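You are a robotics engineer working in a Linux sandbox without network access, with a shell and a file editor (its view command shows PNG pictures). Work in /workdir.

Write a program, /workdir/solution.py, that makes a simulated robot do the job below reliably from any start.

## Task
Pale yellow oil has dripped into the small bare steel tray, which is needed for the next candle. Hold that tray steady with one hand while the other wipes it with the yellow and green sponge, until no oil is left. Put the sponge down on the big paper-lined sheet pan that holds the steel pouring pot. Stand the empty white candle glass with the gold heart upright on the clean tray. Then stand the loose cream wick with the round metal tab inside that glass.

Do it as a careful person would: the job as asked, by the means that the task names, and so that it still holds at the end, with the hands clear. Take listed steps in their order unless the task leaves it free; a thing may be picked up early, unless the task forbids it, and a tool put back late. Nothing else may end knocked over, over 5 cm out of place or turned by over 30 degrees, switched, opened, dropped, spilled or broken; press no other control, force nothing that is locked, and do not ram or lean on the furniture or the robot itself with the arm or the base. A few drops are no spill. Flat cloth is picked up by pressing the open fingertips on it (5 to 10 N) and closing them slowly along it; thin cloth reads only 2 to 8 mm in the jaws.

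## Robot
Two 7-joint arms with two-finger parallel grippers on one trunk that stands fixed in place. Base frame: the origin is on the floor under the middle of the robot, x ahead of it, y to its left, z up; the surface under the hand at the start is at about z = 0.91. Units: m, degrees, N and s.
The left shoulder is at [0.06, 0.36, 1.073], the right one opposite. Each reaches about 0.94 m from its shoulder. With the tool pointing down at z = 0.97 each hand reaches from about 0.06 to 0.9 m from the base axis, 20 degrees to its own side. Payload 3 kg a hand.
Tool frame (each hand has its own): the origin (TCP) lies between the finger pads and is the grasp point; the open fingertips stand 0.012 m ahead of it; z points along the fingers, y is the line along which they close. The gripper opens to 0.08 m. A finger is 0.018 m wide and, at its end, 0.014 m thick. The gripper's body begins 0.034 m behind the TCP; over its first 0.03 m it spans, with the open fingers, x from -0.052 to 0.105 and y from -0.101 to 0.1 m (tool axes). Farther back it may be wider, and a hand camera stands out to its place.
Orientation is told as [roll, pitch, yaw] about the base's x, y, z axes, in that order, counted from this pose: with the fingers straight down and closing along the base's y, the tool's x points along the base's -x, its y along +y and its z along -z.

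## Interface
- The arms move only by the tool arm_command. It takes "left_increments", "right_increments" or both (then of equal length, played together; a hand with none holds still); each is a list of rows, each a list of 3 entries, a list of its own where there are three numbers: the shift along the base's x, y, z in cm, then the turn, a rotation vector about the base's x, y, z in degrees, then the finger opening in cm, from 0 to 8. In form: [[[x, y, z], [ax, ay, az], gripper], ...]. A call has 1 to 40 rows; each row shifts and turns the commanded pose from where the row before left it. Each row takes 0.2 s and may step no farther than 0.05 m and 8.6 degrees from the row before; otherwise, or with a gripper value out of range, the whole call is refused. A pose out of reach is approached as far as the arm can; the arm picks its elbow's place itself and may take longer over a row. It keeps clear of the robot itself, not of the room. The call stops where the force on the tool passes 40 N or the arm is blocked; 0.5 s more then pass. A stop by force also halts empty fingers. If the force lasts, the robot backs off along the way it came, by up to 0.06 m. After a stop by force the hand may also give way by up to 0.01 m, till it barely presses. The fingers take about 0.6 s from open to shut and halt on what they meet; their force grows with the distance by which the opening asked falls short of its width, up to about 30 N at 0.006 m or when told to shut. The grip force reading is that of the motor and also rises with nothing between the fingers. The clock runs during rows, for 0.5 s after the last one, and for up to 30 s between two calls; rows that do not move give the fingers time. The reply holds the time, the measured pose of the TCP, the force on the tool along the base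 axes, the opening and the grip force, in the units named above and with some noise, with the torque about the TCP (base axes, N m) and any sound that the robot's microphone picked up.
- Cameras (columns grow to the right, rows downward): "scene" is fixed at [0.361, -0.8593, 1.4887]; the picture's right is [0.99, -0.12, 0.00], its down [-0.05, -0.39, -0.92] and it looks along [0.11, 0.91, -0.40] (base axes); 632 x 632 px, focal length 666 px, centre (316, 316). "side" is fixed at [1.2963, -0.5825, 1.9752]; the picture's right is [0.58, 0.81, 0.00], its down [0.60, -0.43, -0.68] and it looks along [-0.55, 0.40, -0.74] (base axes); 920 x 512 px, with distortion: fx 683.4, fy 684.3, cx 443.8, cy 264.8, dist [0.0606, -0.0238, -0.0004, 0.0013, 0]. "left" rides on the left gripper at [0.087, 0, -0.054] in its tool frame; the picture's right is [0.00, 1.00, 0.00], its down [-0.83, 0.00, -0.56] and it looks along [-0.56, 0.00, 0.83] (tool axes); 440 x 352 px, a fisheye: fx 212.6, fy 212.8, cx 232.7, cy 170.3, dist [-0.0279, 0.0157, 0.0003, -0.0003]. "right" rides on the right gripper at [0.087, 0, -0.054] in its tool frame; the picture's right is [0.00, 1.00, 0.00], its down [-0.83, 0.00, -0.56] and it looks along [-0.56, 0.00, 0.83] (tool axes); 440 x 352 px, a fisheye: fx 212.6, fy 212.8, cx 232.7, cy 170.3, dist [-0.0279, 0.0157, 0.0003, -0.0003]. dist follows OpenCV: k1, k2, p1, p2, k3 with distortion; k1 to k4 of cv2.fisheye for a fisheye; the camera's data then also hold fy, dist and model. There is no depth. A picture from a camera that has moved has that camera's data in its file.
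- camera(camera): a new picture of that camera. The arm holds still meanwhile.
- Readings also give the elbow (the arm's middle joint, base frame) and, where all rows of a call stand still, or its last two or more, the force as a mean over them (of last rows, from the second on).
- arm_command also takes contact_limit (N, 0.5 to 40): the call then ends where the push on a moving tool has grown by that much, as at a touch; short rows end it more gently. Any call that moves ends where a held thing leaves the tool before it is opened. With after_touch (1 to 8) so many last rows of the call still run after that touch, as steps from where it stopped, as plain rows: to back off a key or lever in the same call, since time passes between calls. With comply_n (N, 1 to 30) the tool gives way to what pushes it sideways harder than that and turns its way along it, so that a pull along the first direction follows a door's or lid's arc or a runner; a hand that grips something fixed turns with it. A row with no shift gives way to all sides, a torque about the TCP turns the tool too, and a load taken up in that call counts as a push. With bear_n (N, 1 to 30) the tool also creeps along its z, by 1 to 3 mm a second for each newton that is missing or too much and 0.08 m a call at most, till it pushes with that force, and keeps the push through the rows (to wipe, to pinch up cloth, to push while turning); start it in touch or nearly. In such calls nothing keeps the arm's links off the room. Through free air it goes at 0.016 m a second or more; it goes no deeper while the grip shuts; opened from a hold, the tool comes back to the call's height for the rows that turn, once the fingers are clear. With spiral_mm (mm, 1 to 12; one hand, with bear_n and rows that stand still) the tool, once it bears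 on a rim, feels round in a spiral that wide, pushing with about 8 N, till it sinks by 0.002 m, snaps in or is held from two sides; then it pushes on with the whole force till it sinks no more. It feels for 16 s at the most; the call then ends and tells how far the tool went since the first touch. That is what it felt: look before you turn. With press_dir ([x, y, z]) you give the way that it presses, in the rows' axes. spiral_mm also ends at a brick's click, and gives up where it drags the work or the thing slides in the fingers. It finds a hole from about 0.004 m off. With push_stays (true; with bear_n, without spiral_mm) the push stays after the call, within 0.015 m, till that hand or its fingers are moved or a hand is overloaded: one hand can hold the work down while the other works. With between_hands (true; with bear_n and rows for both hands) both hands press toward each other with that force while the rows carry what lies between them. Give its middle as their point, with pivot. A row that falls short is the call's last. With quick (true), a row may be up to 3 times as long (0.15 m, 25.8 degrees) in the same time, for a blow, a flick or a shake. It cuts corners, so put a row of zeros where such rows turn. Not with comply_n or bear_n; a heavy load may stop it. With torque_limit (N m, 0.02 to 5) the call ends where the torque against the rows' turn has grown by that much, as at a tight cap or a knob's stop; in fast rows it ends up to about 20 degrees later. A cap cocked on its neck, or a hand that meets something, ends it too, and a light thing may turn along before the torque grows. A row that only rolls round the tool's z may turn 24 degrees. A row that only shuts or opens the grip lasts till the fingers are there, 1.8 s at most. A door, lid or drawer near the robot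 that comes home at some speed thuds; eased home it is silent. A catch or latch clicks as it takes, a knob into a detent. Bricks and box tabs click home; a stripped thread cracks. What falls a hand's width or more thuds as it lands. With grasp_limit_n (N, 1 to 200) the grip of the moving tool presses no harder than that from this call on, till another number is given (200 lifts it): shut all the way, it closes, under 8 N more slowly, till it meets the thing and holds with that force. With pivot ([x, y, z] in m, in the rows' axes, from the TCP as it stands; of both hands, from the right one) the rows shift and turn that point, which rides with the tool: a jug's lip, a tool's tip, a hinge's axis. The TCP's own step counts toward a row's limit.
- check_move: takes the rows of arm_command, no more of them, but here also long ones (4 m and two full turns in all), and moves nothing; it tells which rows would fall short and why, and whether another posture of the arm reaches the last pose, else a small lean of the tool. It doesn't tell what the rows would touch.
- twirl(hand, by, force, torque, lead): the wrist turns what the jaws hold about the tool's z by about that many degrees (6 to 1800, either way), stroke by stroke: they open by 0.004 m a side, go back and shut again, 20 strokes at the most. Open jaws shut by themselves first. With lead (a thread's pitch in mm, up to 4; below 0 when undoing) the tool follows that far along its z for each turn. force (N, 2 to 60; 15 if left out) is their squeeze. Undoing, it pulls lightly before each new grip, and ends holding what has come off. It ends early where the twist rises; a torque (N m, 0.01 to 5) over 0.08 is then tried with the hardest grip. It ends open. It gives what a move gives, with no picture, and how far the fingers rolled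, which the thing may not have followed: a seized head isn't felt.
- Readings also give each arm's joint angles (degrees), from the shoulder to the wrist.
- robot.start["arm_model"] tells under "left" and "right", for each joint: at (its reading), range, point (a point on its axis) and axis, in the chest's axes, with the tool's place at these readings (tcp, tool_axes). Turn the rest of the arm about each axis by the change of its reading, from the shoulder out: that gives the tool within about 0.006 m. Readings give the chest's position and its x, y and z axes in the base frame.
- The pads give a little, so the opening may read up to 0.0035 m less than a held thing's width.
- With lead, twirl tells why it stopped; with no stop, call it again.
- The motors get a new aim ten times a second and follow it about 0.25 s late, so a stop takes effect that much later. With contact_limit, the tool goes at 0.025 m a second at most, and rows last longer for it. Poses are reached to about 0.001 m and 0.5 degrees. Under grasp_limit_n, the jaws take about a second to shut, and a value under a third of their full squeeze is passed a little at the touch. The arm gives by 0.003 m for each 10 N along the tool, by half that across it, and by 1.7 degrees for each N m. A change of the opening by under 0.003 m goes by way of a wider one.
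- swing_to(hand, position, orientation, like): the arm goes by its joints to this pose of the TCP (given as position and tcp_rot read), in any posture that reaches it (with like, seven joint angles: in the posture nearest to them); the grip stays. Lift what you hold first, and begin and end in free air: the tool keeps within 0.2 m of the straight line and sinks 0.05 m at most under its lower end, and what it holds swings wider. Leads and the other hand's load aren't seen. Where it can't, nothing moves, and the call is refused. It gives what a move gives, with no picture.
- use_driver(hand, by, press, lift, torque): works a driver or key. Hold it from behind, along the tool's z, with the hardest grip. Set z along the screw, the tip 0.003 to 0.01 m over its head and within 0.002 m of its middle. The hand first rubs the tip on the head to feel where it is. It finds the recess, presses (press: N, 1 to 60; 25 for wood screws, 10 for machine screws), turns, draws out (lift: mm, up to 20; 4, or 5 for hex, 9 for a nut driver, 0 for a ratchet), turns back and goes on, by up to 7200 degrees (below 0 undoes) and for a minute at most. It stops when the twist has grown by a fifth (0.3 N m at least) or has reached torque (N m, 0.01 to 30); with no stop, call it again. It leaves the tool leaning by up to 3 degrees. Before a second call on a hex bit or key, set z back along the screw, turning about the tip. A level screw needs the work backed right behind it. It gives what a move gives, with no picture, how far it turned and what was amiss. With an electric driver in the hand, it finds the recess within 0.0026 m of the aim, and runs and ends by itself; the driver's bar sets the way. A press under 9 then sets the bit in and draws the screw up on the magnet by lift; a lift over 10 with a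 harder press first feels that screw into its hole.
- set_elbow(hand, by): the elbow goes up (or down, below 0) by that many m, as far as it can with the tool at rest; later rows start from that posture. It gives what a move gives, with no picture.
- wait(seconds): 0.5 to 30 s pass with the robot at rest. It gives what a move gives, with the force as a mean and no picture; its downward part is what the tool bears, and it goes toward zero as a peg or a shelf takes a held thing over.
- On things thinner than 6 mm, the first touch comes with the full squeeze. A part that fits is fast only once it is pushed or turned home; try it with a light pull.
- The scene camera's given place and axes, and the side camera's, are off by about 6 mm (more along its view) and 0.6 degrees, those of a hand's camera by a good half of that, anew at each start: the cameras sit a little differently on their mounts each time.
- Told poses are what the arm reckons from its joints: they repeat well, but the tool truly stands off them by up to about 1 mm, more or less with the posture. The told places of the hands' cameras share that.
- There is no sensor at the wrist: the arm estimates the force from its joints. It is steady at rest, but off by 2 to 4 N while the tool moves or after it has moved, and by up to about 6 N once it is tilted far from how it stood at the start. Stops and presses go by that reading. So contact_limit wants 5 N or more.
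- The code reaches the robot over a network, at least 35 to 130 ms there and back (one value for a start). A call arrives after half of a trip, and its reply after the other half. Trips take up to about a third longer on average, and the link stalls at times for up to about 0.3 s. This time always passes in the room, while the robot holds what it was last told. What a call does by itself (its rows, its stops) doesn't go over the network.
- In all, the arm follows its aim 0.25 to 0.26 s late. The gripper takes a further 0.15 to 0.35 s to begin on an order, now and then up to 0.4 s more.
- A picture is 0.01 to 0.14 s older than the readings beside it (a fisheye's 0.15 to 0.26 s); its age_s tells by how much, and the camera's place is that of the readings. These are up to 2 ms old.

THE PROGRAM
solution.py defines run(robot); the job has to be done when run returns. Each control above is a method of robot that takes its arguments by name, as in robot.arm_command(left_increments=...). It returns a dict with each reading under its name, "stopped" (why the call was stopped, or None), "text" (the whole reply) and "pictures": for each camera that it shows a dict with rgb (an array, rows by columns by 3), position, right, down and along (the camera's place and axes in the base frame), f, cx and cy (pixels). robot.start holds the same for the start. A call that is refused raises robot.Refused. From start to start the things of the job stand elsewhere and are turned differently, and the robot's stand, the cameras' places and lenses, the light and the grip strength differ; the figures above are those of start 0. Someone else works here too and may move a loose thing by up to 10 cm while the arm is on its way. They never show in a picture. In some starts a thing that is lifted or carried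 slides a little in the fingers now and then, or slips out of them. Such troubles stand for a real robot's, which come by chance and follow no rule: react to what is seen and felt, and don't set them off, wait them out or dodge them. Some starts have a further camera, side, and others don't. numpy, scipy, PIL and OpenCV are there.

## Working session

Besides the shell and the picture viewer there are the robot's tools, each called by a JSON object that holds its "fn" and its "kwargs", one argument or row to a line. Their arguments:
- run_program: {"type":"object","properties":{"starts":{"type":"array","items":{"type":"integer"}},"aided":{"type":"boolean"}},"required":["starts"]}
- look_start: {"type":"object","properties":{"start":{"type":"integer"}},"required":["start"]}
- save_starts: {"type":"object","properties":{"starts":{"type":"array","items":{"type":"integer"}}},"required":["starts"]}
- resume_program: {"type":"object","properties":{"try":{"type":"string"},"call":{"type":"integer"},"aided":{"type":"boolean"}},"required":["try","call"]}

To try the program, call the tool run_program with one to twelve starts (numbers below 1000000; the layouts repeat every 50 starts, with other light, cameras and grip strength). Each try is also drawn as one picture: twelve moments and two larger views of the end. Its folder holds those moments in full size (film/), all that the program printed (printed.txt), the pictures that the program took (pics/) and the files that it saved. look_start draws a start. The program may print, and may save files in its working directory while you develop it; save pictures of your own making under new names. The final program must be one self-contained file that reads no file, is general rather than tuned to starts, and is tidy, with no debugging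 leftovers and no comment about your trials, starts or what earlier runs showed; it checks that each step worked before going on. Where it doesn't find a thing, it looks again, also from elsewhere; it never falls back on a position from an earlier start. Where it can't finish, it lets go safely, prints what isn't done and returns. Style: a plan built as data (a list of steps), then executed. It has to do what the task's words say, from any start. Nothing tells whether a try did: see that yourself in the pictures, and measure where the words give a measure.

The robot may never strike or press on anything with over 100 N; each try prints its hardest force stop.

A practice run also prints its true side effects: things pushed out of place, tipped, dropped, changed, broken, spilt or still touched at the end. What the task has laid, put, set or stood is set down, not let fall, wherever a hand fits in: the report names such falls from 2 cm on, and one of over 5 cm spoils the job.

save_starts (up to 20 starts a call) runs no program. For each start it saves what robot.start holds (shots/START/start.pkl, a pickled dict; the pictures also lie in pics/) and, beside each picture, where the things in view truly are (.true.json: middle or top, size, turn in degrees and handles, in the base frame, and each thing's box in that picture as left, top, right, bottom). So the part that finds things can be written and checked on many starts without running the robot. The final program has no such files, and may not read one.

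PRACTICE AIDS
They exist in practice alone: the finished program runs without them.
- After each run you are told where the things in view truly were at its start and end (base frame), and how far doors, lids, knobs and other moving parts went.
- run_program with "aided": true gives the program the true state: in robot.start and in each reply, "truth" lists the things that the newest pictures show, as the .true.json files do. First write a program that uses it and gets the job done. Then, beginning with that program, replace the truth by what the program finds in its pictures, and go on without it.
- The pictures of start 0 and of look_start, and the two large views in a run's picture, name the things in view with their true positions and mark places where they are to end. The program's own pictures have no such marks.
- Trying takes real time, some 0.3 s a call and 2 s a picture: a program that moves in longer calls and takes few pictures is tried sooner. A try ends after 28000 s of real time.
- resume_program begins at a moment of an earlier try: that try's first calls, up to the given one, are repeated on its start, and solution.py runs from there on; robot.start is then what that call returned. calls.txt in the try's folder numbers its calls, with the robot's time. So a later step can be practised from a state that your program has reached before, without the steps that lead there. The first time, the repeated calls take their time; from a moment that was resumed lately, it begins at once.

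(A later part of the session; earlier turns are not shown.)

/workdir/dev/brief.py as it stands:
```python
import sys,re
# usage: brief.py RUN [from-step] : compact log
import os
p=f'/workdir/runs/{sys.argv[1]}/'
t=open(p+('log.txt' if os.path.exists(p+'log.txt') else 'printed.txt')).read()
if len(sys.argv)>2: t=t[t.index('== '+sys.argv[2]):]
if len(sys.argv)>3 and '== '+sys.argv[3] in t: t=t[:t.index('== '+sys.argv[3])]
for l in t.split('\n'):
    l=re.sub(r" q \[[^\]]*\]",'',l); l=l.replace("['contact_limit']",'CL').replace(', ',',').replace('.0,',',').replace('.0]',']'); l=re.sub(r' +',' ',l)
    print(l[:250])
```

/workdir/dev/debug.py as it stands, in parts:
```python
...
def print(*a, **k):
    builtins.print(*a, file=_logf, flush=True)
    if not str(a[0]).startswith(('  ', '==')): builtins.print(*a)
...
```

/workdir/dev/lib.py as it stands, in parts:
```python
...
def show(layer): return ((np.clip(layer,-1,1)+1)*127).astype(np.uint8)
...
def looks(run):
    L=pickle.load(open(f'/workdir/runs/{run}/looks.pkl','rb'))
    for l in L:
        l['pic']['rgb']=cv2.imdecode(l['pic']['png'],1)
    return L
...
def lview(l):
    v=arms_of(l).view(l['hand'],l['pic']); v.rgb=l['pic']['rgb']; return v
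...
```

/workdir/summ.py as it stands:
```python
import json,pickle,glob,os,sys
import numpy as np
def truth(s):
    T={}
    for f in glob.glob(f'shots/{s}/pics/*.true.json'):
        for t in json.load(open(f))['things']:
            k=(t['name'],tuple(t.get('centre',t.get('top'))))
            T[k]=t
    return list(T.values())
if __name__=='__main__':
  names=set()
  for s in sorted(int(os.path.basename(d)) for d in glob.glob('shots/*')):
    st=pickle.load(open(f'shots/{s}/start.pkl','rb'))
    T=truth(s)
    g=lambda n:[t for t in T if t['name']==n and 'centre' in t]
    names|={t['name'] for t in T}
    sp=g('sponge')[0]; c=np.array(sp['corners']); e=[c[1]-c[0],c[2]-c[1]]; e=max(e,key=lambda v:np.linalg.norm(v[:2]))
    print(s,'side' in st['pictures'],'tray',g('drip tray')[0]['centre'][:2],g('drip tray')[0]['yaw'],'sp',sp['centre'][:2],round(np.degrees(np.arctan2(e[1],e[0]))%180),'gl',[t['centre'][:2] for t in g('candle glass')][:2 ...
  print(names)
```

```bash
cd /workdir; for s in 116 134; do python dev/brief.py 055_start$s | grep -vE '^ *[0-9.]+ [lr] n' | cut -c1-150; done; cd dev; python - <<'E'
from lib import *
ims=[]
for run in ('055_start116','055_start134','055_start84'):
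    L=looks(run); row=[]
    for k in (3,):
        v=lview(L[k]); print(run,L[k]['white'])
        row+= [v.rgb[...,::-1]]+[cv2.cvtColor(show(x),cv2.COLOR_GRAY2BGR) for x in (v.paper,v.grey)]
    v=lview(L[2]); row.append(v.rgb[...,::-1])
    ims.append(np.hstack(row))
cv2.imwrite('/tmp/m.png',np.vstack(ims))
E
```

```text
== survey t=0.0 sp[0.348,-0.085,0.926] y0.942 t tr[0.429,0.136,0.915] y62.0 t0 gl[0.716,-0.009,0.956] y-91.0 t0 wi[0.749,-0.077,0.918] y-91.0 t93 gl[0
 > find_pan [0,1] [0.7329,-0.0698,89.6463] fit 0.49 
 > find_tray [0,1] [0.4282,0.1387,62.4196] fit 0.71 
 > find_glass [3] [0.7171,-0.0059] fit [0.91,0.27] 
 > find_lying_wick [3] tab[0.672,-0.0707,0.9215] z[1,-0.04,-0.05] x[-0.04,-0.99,-0.16] mid[0.7472,-0.0774,0.917] fit [0.73,0.51,0.48,0.43,0.41,0.36] 
 > find_sponge [2,3,0,1] [0.3474,-0.0794,101.9824] fit 0.83 
 > find_tray [2] [0.4291,0.137,62.0303] fit 0.84 
 > find_oil [2,0,1] 209 pts [0.032,0] 1.0 fit 
== take_sponge t=2.6 sp[0.348,-0.085,0.926] y0.942 t tr[0.429,0.136,0.915] y62.0 t0 gl[0.716,-0.009,0.956] y-91.0 t0 wi[0.749,-0.077,0.918] y-91.0 t93
 > find_sponge [4] [0.349,-0.0872,101.3894] fit 0.85 
== hold_tray t=13.7 sp[0.348,-0.084,0.973] y0.991 t tr[0.429,0.136,0.915] y62.0 t0 gl[0.716,-0.009,0.956] y-91.0 t0 wi[0.749,-0.077,0.918] y-91.0 t93 
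 > find_tray [5,6] [0.4328,0.1265,62.4218] fit 0.49 
 > find_tray [6] [0.4279,0.1439,63.9195] fit 0.5 
 > find_oil [7] 315 pts [0.021,-0.008] 1.0 fit 
== wipe_tray t=25.3 sp[0.429,0.436,1.026] y1.044 t tr[0.429,0.136,0.915] y62.0 t0 gl[0.716,-0.009,0.956] y-91.0 t0 wi[0.749,-0.077,0.918] y-91.0 t93 g
== check_tray_clean t=42.2 sp[0.46,0.204,0.982] y1.0 t tr[0.429,0.136,0.915] y62.0 t0 gl[0.716,-0.009,0.956] y-91.0 t0 wi[0.749,-0.077,0.918] y-91.0 t
 > find_tray [8,9] [0.4329,0.1267,62.1158] fit 0.5 
 > find_tray [9] [0.4288,0.1417,65.12] fit 0.52 
 > find_oil [10] 0 pts 1.0 fit 
== put_sponge_on_pan t=46.1 sp[0.43,0.436,1.027] y1.046 t tr[0.429,0.136,0.915] y62.0 t0 gl[0.716,-0.009,0.956] y-91.0 t0 wi[0.749,-0.077,0.918] y-91.
put the sponge down on the sheet pan: no bare paper is to be seen for the sponge
== put_sponge_on_pan t=49.4 sp[0.375,0.505,1.207] y1.235 t tr[0.429,0.136,0.915] y62.0 t0 gl[0.716,-0.009,0.956] y-91.0 t0 wi[0.749,-0.077,0.918] y-91
put the sponge down on the sheet pan: no bare paper is to be seen for the sponge
== put_sponge_on_pan t=50.7 sp[0.375,0.504,1.208] y1.236 t tr[0.429,0.136,0.915] y62.0 t0 gl[0.716,-0.009,0.956] y-91.0 t0 wi[0.749,-0.077,0.918] y-91
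put the sponge down on the sheet pan: no bare paper is to be seen for the sponge
== put_sponge_on_pan t=52.0 sp[0.376,0.504,1.208] y1.236 t tr[0.429,0.136,0.915] y62.0 t0 gl[0.716,-0.009,0.956] y-91.0 t0 wi[0.749,-0.077,0.918] y-91
put the sponge down on the sheet pan: no bare paper is to be seen for the sponge
== put_back t=53.3 sp[0.376,0.505,1.208] y1.236 t tr[0.429,0.136,0.915] y62.0 t0 gl[0.716,-0.009,0.956] y-91.0 t0 wi[0.749,-0.077,0.918] y-91.0 t93 gl
== clear_hands t=68.2 sp[0.348,-0.085,0.926] y0.942 t tr[0.429,0.136,0.915] y62.0 t0 gl[0.716,-0.009,0.956] y-91.0 t0 wi[0.749,-0.077,0.918] y-91.0 t9
Not done: put the sponge down on the sheet pan; stand the glass on the tray; stand the wick in the glass
END t 72.8

== survey t=0.0 sp[0.407,-0.13,0.926] y0.942 t tr[0.483,0.137,0.915] y111.0 t0 gl[0.766,-0.009,0.956] y-91.0 t0 wi[0.799,-0.077,0.918] y-91.0 t93 gl[0
 > find_pan [0,1] [0.7832,-0.0755,89.2908] fit 0.41 
 > find_tray [0,1] [0.4815,0.1331,111.0883] fit 0.68 
 > find_glass [3] [0.7687,-0.0074] fit [0.92,-0.33] 
 > find_lying_wick [3] tab[0.7236,-0.0727,0.9215] z[1,-0.02,-0.05] x[-0.03,-0.99,-0.16] mid[0.7989,-0.078,0.917] fit [0.85,0.85,0.58,0.58,0.47,0.46] 
 > find_sponge [2,3,0,1] [0.4052,-0.1311,100.2336] fit 0.61 
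 > find_tray [2] [0.4877,0.1396,111.1507] fit 0.47 
 > find_oil [2,0,1] 236 pts [0.028,0.007] 1.0 fit 
== take_sponge t=3.0 sp[0.407,-0.13,0.926] y0.942 t tr[0.483,0.137,0.915] y111.0 t0 gl[0.766,-0.009,0.956] y-91.0 t0 wi[0.799,-0.077,0.918] y-91.0 t93
 > find_sponge [4] [0.4035,-0.1414,100.558] fit 0.52 
wipe the oil out of the tray: the left hand didn't close on the sponge
== take_sponge t=16.2 sp[0.403,-0.13,0.926] y0.942 t tr[0.483,0.137,0.915] y111.0 t0 gl[0.766,-0.009,0.956] y-91.0 t0 wi[0.799,-0.077,0.918] y-91.0 t9
 > find_sponge [5] [0.3973,-0.1221,91.2984] fit 0.5 
 > find_sponge [6] [0.3976,-0.121,90.8725] fit 0.48 
== hold_tray t=25.3 sp[0.4,-0.13,0.975] y0.992 t tr[0.483,0.137,0.915] y111.0 t0 gl[0.766,-0.009,0.956] y-91.0 t0 wi[0.799,-0.077,0.918] y-91.0 t93 gl
 > find_tray [7,8] [0.4804,0.1375,111.4322] fit 0.78 
 > find_tray [8] [0.4837,0.1429,111.2357] fit 0.84 
 > find_oil [7,8] 278 pts [0.031,-0.004] 1.0 fit 
== wipe_tray t=41.1 sp[0.485,0.42,1.027] y1.046 t tr[0.483,0.137,0.915] y111.0 t0 gl[0.766,-0.009,0.956] y-91.0 t0 wi[0.799,-0.077,0.918] y-91.0 t93 g
== check_tray_clean t=56.4 sp[0.46,0.196,0.981] y1.0 t tr[0.483,0.137,0.915] y111.0 t0 gl[0.766,-0.009,0.956] y-91.0 t0 wi[0.799,-0.077,0.918] y-91.0 
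 > find_tray [9,10] [0.4805,0.1376,111.3777] fit 0.78 
 > find_tray [10] [0.4796,0.1405,111.2759] fit 0.84 
 > find_oil [9,10] 0 pts 1.0 fit 
== put_sponge_on_pan t=60.0 sp[0.485,0.419,1.028] y1.046 t tr[0.483,0.137,0.915] y111.0 t0 gl[0.766,-0.009,0.956] y-91.0 t0 wi[0.799,-0.077,0.918] y-9
put the sponge down on the sheet pan: something lies where the sponge was to go
== put_sponge_on_pan t=64.5 sp[0.708,-0.142,1.047] y1.065 t tr[0.483,0.137,0.915] y111.0 t0 gl[0.766,-0.009,0.956] y-91.0 t0 wi[0.799,-0.077,0.918] y-
put the sponge down on the sheet pan: no bare paper is to be seen for the sponge
== put_sponge_on_pan t=69.4 sp[0.385,0.497,1.204] y1.232 t tr[0.483,0.137,0.915] y111.0 t0 gl[0.766,-0.009,0.956] y-91.0 t0 wi[0.799,-0.077,0.918] y-9
put the sponge down on the sheet pan: something lies where the sponge was to go
== put_sponge_on_pan t=74.3 sp[0.709,-0.143,1.049] y1.067 t tr[0.483,0.137,0.915] y111.0 t0 gl[0.766,-0.009,0.956] y-91.0 t0 wi[0.799,-0.077,0.918] y-
put the sponge down on the sheet pan: no bare paper is to be seen for the sponge
== put_back t=79.1 sp[0.383,0.497,1.205] y1.232 t tr[0.483,0.137,0.915] y111.0 t0 gl[0.766,-0.009,0.956] y-91.0 t0 wi[0.799,-0.077,0.918] y-91.0 t93 g
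== clear_hands t=94.3 sp[0.4,-0.13,0.926] y0.942 t tr[0.483,0.137,0.915] y111.0 t0 gl[0.766,-0.009,0.956] y-91.0 t0 wi[0.799,-0.077,0.918] y-91.0 t93 
Not done: put the sponge down on the sheet pan; stand the glass on the tray; stand the wick in the glass
END t 99.0

055_start116 {'left': array([176., 173., 171.]), 'right': array([162., 141., 127.])}
055_start134 {'left': array([157., 109.,  91.]), 'right': array([155., 148., 144.])}
055_start84 {'left': array([198., 195., 184.]), 'right': array([182., 180., 180.])}
```

View /tmp/m.png

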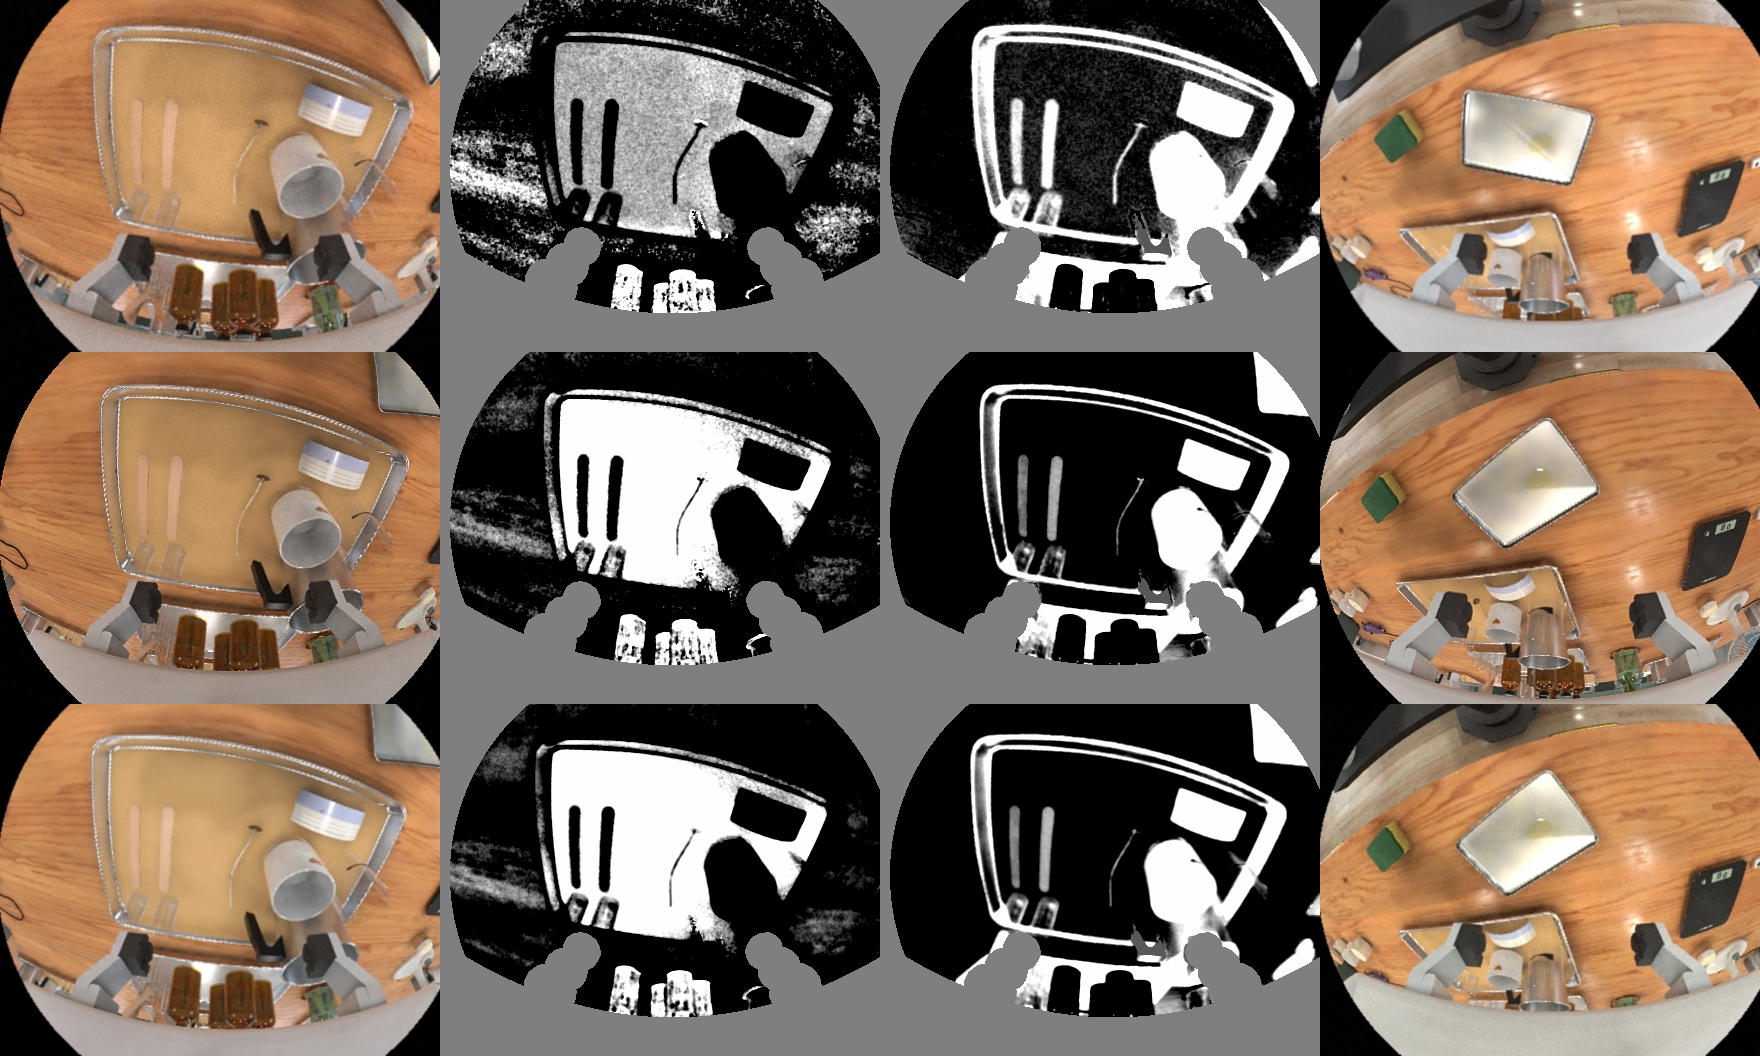

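```bash
cd /workdir; wc -l src/*.py; cat src/b_view.py
```

```text
  272 src/a_geometry.py
  346 src/b_view.py
  128 src/c_choices.py
  187 src/d_arms.py
  515 src/e_steps.py
 1448 total


# ---------------------------------------------------------------- pictures

def ramp(values, low, high):
    """-1 at low, +1 at high, a straight line in between."""
    return np.clip(2 * (values - low) / (high - low) - 1, -1, 1).astype(np.float32)


def white_of(picture):
    """The colour of the grey gripper body at the foot of a hand camera's picture."""
    rows, columns = picture['rgb'].shape[:2]
    return np.median(picture['rgb'][int(0.95 * rows):, columns // 3:2 * columns // 3].reshape(-1, 3), 0) + 4.0


def doubled(across, down):
    """A vector in the picture with its angle doubled, so that opposite directions count as the same."""
    return np.stack([across ** 2 - down ** 2, 2 * across * down], -1)


def edge_directions(logs):
    """For each pixel the doubled direction across the edge there; its length nears 1 on a clear edge."""
    across, down = (cv2.Sobel(logs, -1, *order, scale=1 / 8) for order in ((1, 0), (0, 1)))
    strength = cv2.GaussianBlur((across ** 2 + down ** 2).sum(-1), (0, 0), 1.0)
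    return cv2.GaussianBlur(doubled(across, down).sum(2), (0, 0), 1.0) / (strength[..., None] + 0.0008)


class View:
    """A picture of a hand's fisheye camera, with its colours counted from a known white."""

    def __init__(self, picture, white, hidden=()):
        self.position = np.array(picture['position'], float)
        self.axes = np.array([picture['right'], picture['down'], picture['along']], float)
        self.focal = np.array([picture['f'], picture.get('fy', picture['f'])], np.float32)
        self.centre = np.array([picture['cx'], picture['cy']], np.float32)
        self.lens = np.array(picture['dist'][:4], np.float32)
        rgb = cv2.GaussianBlur(picture['rgb'].astype(np.float32), (0, 0), 0.6)
        self.logs = np.log((rgb + 4) / white).astype(np.float32)
        self.clear = self._clear_part(rgb, hidden)
        self.unburnt = self.clear * (rgb.max(-1) < 245)
        light = self.logs[..., 1]
        red = (self.logs[..., 0] - light) * (rgb.min(-1) < 235)
        yellow = (light - self.logs[..., 2]) * (rgb.min(-1) < 235)
        self.strand = np.dstack([self.logs[..., 2], red + yellow, self.clear])
        self.edges = edge_directions(self.logs) * self.clear[..., None]
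        self.oil = (yellow - red) * self.unburnt
        self.grey = np.minimum(ramp(np.maximum(red, yellow), 0.32, 0.14),
                               np.maximum(ramp(light, -1.5, -1.0), -0.3)) * self.clear
        self.green = np.minimum(ramp(red, -0.02, -0.26), ramp(yellow, 0.0, 0.2)) * self.clear
        self.paper = np.minimum(ramp(red / np.maximum(yellow, 0.05), 0.80, 0.62),
                                np.minimum(ramp(yellow, 0.2, 0.32), ramp(red, 0.06, 0.16))) * self.clear

    def _clear_part(self, rgb, hidden):
        """1 inside the lens's circle where no part of the robot is in the way, else 0."""
        rows, columns = np.indices(rgb.shape[:2])
        across = (columns - self.centre[0]) / self.focal[0]
        down = (rows - self.centre[1]) / self.focal[1]
        clear = ((np.hypot(across, down) < 1.05) & (down < 0.67 - 0.3 * across ** 2)).astype(np.float32)
        return self._blank(clear, hidden)

    def _blank(self, layer, balls):
        angles = np.linspace(0, 2 * np.pi, 16)[:, None]
        for *centre, radius in balls:
            offset = np.array(centre) - self.position
            if offset @ self.axes[2] > radius:
                across = unit(np.cross(offset, self.axes[1]))
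                ring = np.cos(angles) * across + np.sin(angles) * np.cross(unit(offset), across)
                cv2.fillConvexPoly(layer, self.project(centre + radius * ring).astype(np.int32), 0)
        return layer

    def ignore_lines_in(self, balls):
        self.strand[..., 2] = self._blank(self.strand[..., 2].copy(), balls)

    def project(self, points):
        local = ((np.asarray(points) - self.position) @ self.axes.T).astype(np.float32)
        off_axis = np.hypot(local[..., 0], local[..., 1]) + 1e-9
        angle = np.minimum(np.arctan2(off_axis, local[..., 2]), 1.6)
        a2, k = angle * angle, self.lens
        bent = angle * (1 + a2 * (k[0] + a2 * (k[1] + a2 * (k[2] + a2 * k[3]))))
        return local[..., :2] * (bent / off_axis)[..., None] * self.focal + self.centre

    def read(self, layer, points):
        """The layer's values at a two-dimensional stack of points in the room; 0 outside the picture."""
        return cv2.remap(layer, self.project(points), None, cv2.INTER_LINEAR)


def seen(views, layer, points):
    """A layer's value at the points, as the mean over the views that show them."""
    total = sum(view.read(getattr(view, layer), points) for view in views)
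    return total / np.maximum(sum(view.read(view.clear, points) for view in views), 1)


def stamp(points, yaw, step):
    """A square raster, with the points (u, v) turned by the yaw about its middle; its cells add up to 1."""
    reach = math.ceil(np.linalg.norm(points[:, :2], axis=1).max() / step)
    raster = np.zeros((2 * reach + 1,) * 2, np.float32)
    np.add.at(raster, tuple((np.rint(placed([0, 0, yaw], points)[:, :2] / step).astype(int) + reach).T), 1)
    return raster / len(points)


def sweep(raster, step, points, yaws):
    """For each yaw and each cell of the raster: its mean over the points (u, v) laid there."""
    return np.array([cv2.filter2D(raster, -1, stamp(points, yaw, step), borderType=cv2.BORDER_CONSTANT)
                     for yaw in yaws])


def find_pattern(views, pattern, area, step, least):
    """Where a level pattern fits best, as (x, y, yaw), or None if it fits less well than least.

    The pattern is a list of (layer, weight, points); it looks the same after half a turn.
    """
    cells, yaws = grid(area, step), np.arange(0, 180, 6)
    scores = sum(weight * sweep(seen(views, layer, raised(cells, points[:, 2].mean())), step, points, yaws)
                 for layer, weight, points in pattern)
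    turn, row, column = np.unravel_index(scores.argmax(), scores.shape)

    def score(flats):
        return sum(weight * seen(views, layer, placed(flats, points)).mean(1) for layer, weight, points in pattern)

    flat, fit = maximise(score, [*cells[row, column], yaws[turn]], [step, step, 3], count=60)
    find_pattern.fit = fit
    return flat if fit > least else None


def band(half, z, *offsets):
    """Outlines at these distances outside a rectangle (below 0: inside it)."""
    return np.vstack([outline(half + offset, z) for offset in offsets])


# ---------------------------------------------------------------- finding the things

def find_sponge(views, area=WORK_AREA):
    top = TABLE_Z + SPONGE_HEIGHT - 0.002
    return find_pattern(views, [('green', 0.5, band(SPONGE_HALF, top, -0.0015, -0.005, -0.009, -0.018)),
                                ('green', -0.5, band(SPONGE_HALF, top, 0.0015, 0.005, 0.009))], area, 0.005, 0.45)


def find_tray(views, area=WORK_AREA):
    rim = TABLE_Z + 0.009
    return find_pattern(views, [('grey', 0.5, band(TRAY_HALF, rim, -0.004, -0.008, -0.013, -0.025)),
                                ('grey', -0.5, band(TRAY_HALF, rim, 0.0, 0.004, 0.008, 0.015))], area, 0.006, 0.4)


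def find_pan(views, area=WORK_AREA):
    """The pan is tan paper inside a steel rim."""
    table = band(PAN_HALF, TABLE_Z + 0.026, 0.006, 0.014)
    return find_pattern(views, [('grey', 0.3, band(PAN_HALF, TABLE_Z + 0.023, -0.002, -0.007, -0.012)),
                                ('paper', 0.2, band(PAPER_HALF, FLOOR_Z, -0.008, -0.04)),
                                ('grey', -0.3, table), ('paper', -0.2, table)], area, 0.008, 0.2)


def find_oil(views, tray):
    """The oily spots (u, v) on the tray's floor, and the share of the floor that could be judged."""
    step = 0.002
    half = TRAY_FLOOR_HALF - 0.004
    cells = grid((-half[0], half[0], -half[1], half[1]), step)
    points = placed(tray, raised(cells, FLOOR_Z).reshape(-1, 3)).reshape(cells.shape[:2] + (3,))
    stain = np.full(cells.shape[:2], np.nan)
    for view in views:
        fair = cv2.erode(np.float32((view.read(view.unburnt, points) > 0.99) & (view.read(view.green, points) < -0.2)),
                         np.ones((5, 5)))
        if fair.mean() > 0.2:
            oil = view.read(view.oil, points)
            oil = cv2.GaussianBlur((oil - np.median(oil[fair > 0])) * fair, (0, 0), 1.5)
            stain = np.fmin(stain, np.where(fair > 0, oil, np.nan))     # a reflection shows in one view only
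    count, labels = cv2.connectedComponents(np.uint8(stain > 0.06))
    patches = [k for k in range(1, count) if (labels == k).sum() >= 12 and stain[labels == k].max() > 0.1]
    find_oil.stain = stain
    return cells[np.isin(labels, patches)], float(np.isfinite(stain).mean())


def glass_fit(view, places, margin):
    """How well a white glass that stands on each of these places fits the picture."""
    away = unit(raised(places - view.position, 0))[:, None]
    foot, top, radius = GLASS_FOOT, GLASS_HEIGHT, GLASS_RADIUS + 0.001
    rim, base, sides = np.arange(0, 360, 10), np.arange(120, 250, 20), np.linspace(foot, top, 7)[1:-1]
    angles = np.radians(np.r_[rim, base, 90 + 0 * sides, 270 + 0 * sides])[:, None]
    middle = places[:, None] + np.r_[top + 0 * rim, foot + 0 * base, sides, sides][:, None] * UP
    outward = np.cos(angles) * away + np.sin(angles) * np.cross(UP, away)
    inner, contour, outer = (middle + (radius + k * margin) * outward for k in (-1, 0, 1))
    onward = np.where(np.arange(len(angles))[:, None] < len(rim) + len(base), np.cross(UP, outward), UP)
    tangent = unit(view.project(contour + 0.002 * onward) - view.project(contour))
    aligned = -(view.read(view.edges, contour) * doubled(tangent[..., 0], tangent[..., 1])).sum(-1)
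    step = np.tanh(np.abs(view.read(view.logs, inner) - view.read(view.logs, outer)).max(-1) / 0.25)
    grey = sum(view.read(view.grey, middle + share * radius * outward) for share in (0.35, 0.85)) / 2
    return (0.5 * aligned + 0.2 * step * view.read(view.clear, outer) + 0.3 * grey).mean(1)


def find_glass(views, area):
    """The (x, y) of the white glass, standing upright, or None."""
    def score(places, margin=0.002):
        return np.mean([glass_fit(view, places, margin) for view in views], 0)

    cells = raised(grid(area, 0.004).reshape(-1, 2), FLOOR_Z)
    rough = np.concatenate([score(part, 0.003) for part in np.array_split(cells, len(cells) // 2000 + 1)])
    place, fit = maximise(lambda places: score(places) - 500 * (places[:, 2] - FLOOR_Z) ** 2,
                          cells[rough.argmax()], [0.004, 0.004, 0.004], 6)
    find_glass.fit = [fit, 100 * (place[2] - FLOOR_Z)]
    return place[:2] if fit > 0.7 else None


def glass_hang(view, centre, z):
    """How far below the height z the white wall of a glass with this axis ends, as seen from close by."""
    depths = np.arange(0.03, 0.11, 0.001)
    near_side = GLASS_RADIUS * heading(bearing(view.position - at_height(centre, 0)) + np.arange(-20, 21, 5))
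    white = view.read(view.grey, at_height(centre, z) + near_side - depths[:, None, None] * UP).mean(1)
    return depths[np.cumsum(white).argmax()]


def is_cream(middle, *sides):
    """Whether a line is warm in colour, or at least warmer than a cool ground."""
    return middle[..., 1] > np.minimum(np.max(sides, 0)[..., 1] + 0.035, 0.05)


def strand_evidence(middle, *sides):
    """0 to 1 for a thin cream line on an even ground: paler than a coloured one, or warmer than a grey one."""
    low, high = np.min(sides, 0), np.max(sides, 0)
    rise = middle - high - 0.25 * (high - low)
    contrast = np.maximum(rise[..., 0] * (low[..., 1] > 0.35), rise[..., 1] * (high[..., 1] < 0.4))
    even = np.clip((0.6 - (high - low)[..., 0]) / 0.3, 0, 1)
    return np.tanh(np.maximum(contrast, 0) / 0.15) * even * low[..., 2] * is_cream(middle, *sides)


def wick_fit(view, wicks):
    """How well each of a stack of wick frames fits the picture, from 0 to 1."""
    def shown(local):
        points = wicks.position[:, None] + np.einsum('nij,mj->nmi', wicks.axes, local)
        return view.project(points), np.linalg.norm(points - view.position, axis=-1, keepdims=True)

    def read(layer, pixels):
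        return cv2.remap(layer, pixels.astype(np.float32), None, cv2.INTER_LINEAR)

    def bordered(pixels, normals):
        return (read(view.edges, pixels) * doubled(normals[..., 0], normals[..., 1])).sum(-1)

    line, distance = shown(wick_shape(np.r_[np.linspace(0.01, WICK_LENGTH - 0.003, 26), WICK_LENGTH + 0.005]))
    across, radius = unit(np.gradient(line, axis=1))[..., ::-1] * [1, -1], 0.0012 * view.focal[0] / distance
    samples = [read(view.strand, line + k * (radius + 2) * across) for k in (0, -1, 1, -1.8, 1.8)]
    borders = np.minimum(*(bordered(line + k * (radius + 0.7) * across, across) for k in (-1, 1)))
    strand = 0.6 * strand_evidence(*samples) + 0.4 * np.maximum(borders, 0) * is_cream(*samples)
    edge, _ = shown(TAB_RADIUS * heading(np.arange(0, 360, 30)))
    outward = unit(edge - edge.mean(1, keepdims=True))
    step = np.abs(read(view.logs, edge - 1.2 * outward) - read(view.logs, edge + 2.0 * outward)).max(-1)
    tab = (np.tanh(step / 0.25) * read(view.clear, edge)).mean(1)
    return 0.75 * strand[:, :-1].mean(1) + 0.25 * tab - 0.06 * strand[:, -1]       # the last point is past the tip


def rim_balls(flat, half, z, radius):
    points = placed(flat, outline(half, z, radius))
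    return np.c_[points, np.full(len(points), radius)]


def lying_wick_guesses(view, area, count=6):
    """The (x, y, yaw) and bow of the places where thin pale lines follow the wick's curve best."""
    step, pad = 0.0025, 32
    cells = raised(grid(area, step / 2), FLOOR_Z + 0.005)
    raster = view.read(view.strand, cells)
    raster[..., 2] *= np.linalg.norm((cells - view.position)[..., :2], axis=-1) < 0.3      # farther off it is too thin
    lines = []
    for direction in np.arange(8) * 22.5:
        shift = np.rint(3 * heading(direction + 90)[:2]).astype(int)
        evidence = strand_evidence(raster, *(np.roll(raster, k * shift, (0, 1)) for k in (-1, 1, -2, 2)))
        lines.append(np.pad(cv2.dilate(np.float32(evidence), np.ones((3, 3)))[::2, ::2], pad))
    rows, columns = np.array(lines[0].shape) - 2 * pad
    shape, guesses = wick_shape(np.linspace(0.01, WICK_LENGTH - 0.003, 16)), []
    for bow in (-1, 1):
        for yaw in range(0, 360, 4):
            points = placed([0, 0, yaw], np.c_[shape[:, 2] - WICK_LENGTH / 2, bow * shape[:, 0], shape[:, 1]])
            total = np.zeros((rows, columns), np.float32)
            for (i, j), along in zip(np.rint(points[:, :2] / step).astype(int) + pad, np.gradient(points, axis=0)):
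                total += lines[round(bearing(along) / 22.5) % 8][i:i + rows, j:j + columns]
            _, best, _, (column, row) = cv2.minMaxLoc(total)
            guesses.append((best, np.array([area[0] + row * step, area[2] + column * step, yaw]), bow))
    chosen = []
    for _, flat, bow in sorted(guesses, key=lambda guess: -guess[0]):
        if all(length(flat[:2] - other[:2]) > 0.02 or abs(wrap(flat[2] - other[2])) > 20 for other, _ in chosen):
            chosen.append((flat, bow))
    return chosen[:count]


def only(frames):
    return Frame(frames.position[0], frames.axes[0])


def find_lying_wick(views, area, rims):
    """The frame of the wick where it lies on its side, or None. rims are balls over shiny edges that aren't it."""
    found = []
    for view in views:
        view.ignore_lines_in(rims)
        for flat, bow in lying_wick_guesses(view, area):
            flat, fit = maximise(lambda flats: wick_fit(view, lying_wicks(flats, bow)), flat, [0.007, 0.007, 3], 7, 250)
            found.append((fit, only(lying_wicks(flat[None], bow))))
    fit, wick = max(found, key=lambda entry: entry[0])
    find_lying_wick.fit = sorted([round(f[0], 2) for f in found])[::-1]
    return wick if fit > 0.58 else None


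def find_wick_in_glass(views, glass):
    """The frame of the wick where it stands or leans in the glass, or None."""
    room, found = GLASS_RADIUS - TAB_RADIUS - 0.002, []
    guesses = np.random.default_rng(0).uniform([-room, -room, 0, 0, -0.005], [room, room, 360, 360, 0.005], (30000, 5))
    for wicks in (standing_wicks, leaning_wicks):
        def score(places):
            frames, heights = wicks(glass, places[:, :4]), places[:, 4]     # the height allows for the camera's mount
            frames = Frame(frames.position + heights[:, None] * UP, frames.axes)
            fit = np.mean([wick_fit(view, frames) for view in views], 0)
            return fit - 50 * np.maximum(np.hypot(places[:, 0], places[:, 1]) - room, 0) - 400 * heights ** 2

        for guess in guesses[np.argsort(-score(guesses))[:6]]:
            place, fit = maximise(score, guess, [0.003, 0.003, 8, 25, 0.003], 8, 300)
            found.append((fit, only(wicks(glass, place[None, :4]))))
    fit, wick = max(found, key=lambda entry: entry[0])
    find_wick_in_glass.fit = [max(f[0] for f in found[:6]), max(f[0] for f in found[6:])]
    return wick if fit > 0.35 else None


def refit_wick(views, wick, along, turn):
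    """The frame of a wick that is pinched at along, as the pictures show it, or None if they don't.

    It may have turned about its own axes by about turn. A shift is put down to the camera's mount, unless the wick
    has clearly slid through the jaws.
    """
    pivot, spread = wick_shape(along), np.r_[0.004, 0.004, 0.004, turn]

    def frames(changes):
        turns = turned(changes[:, 3:])
        return Frame(wick.position + (pivot + changes[:, :3] - turns @ pivot) @ wick.axes.T, wick.axes @ turns)

    def score(changes):
        fit = np.mean([wick_fit(view, frames(changes)) for view in views], 0)
        return fit - 0.008 * ((changes / spread) ** 2).sum(1)

    change, fit = maximise(score, np.zeros(6), spread, rounds=9, count=1000)
    refit_wick.fit = np.r_[fit, 1000 * change[:3], change[3:]]
    change[:3] *= [0, 0, abs(change[2]) > 0.009]
    return only(frames(change[None])) if fit > 0.3 else None


def free_paper(views, pan, step):
    """A raster over the pan, and for each cell how far it is from anything that isn't bare paper."""
    cells = grid(around(pan, length(PAN_HALF)), step)
    offsets = cells - pan[:2]
    inside = ((np.abs(offsets @ heading(pan[2])[:2]) < PAPER_HALF[0])
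              & (np.abs(offsets @ heading(pan[2] + 90)[:2]) < PAPER_HALF[1]))
    bare = seen(views, 'paper', raised(cells, FLOOR_Z)) > 0.1
    return cells, cv2.distanceTransform(np.uint8(inside & bare), cv2.DIST_L2, 5) * step
```

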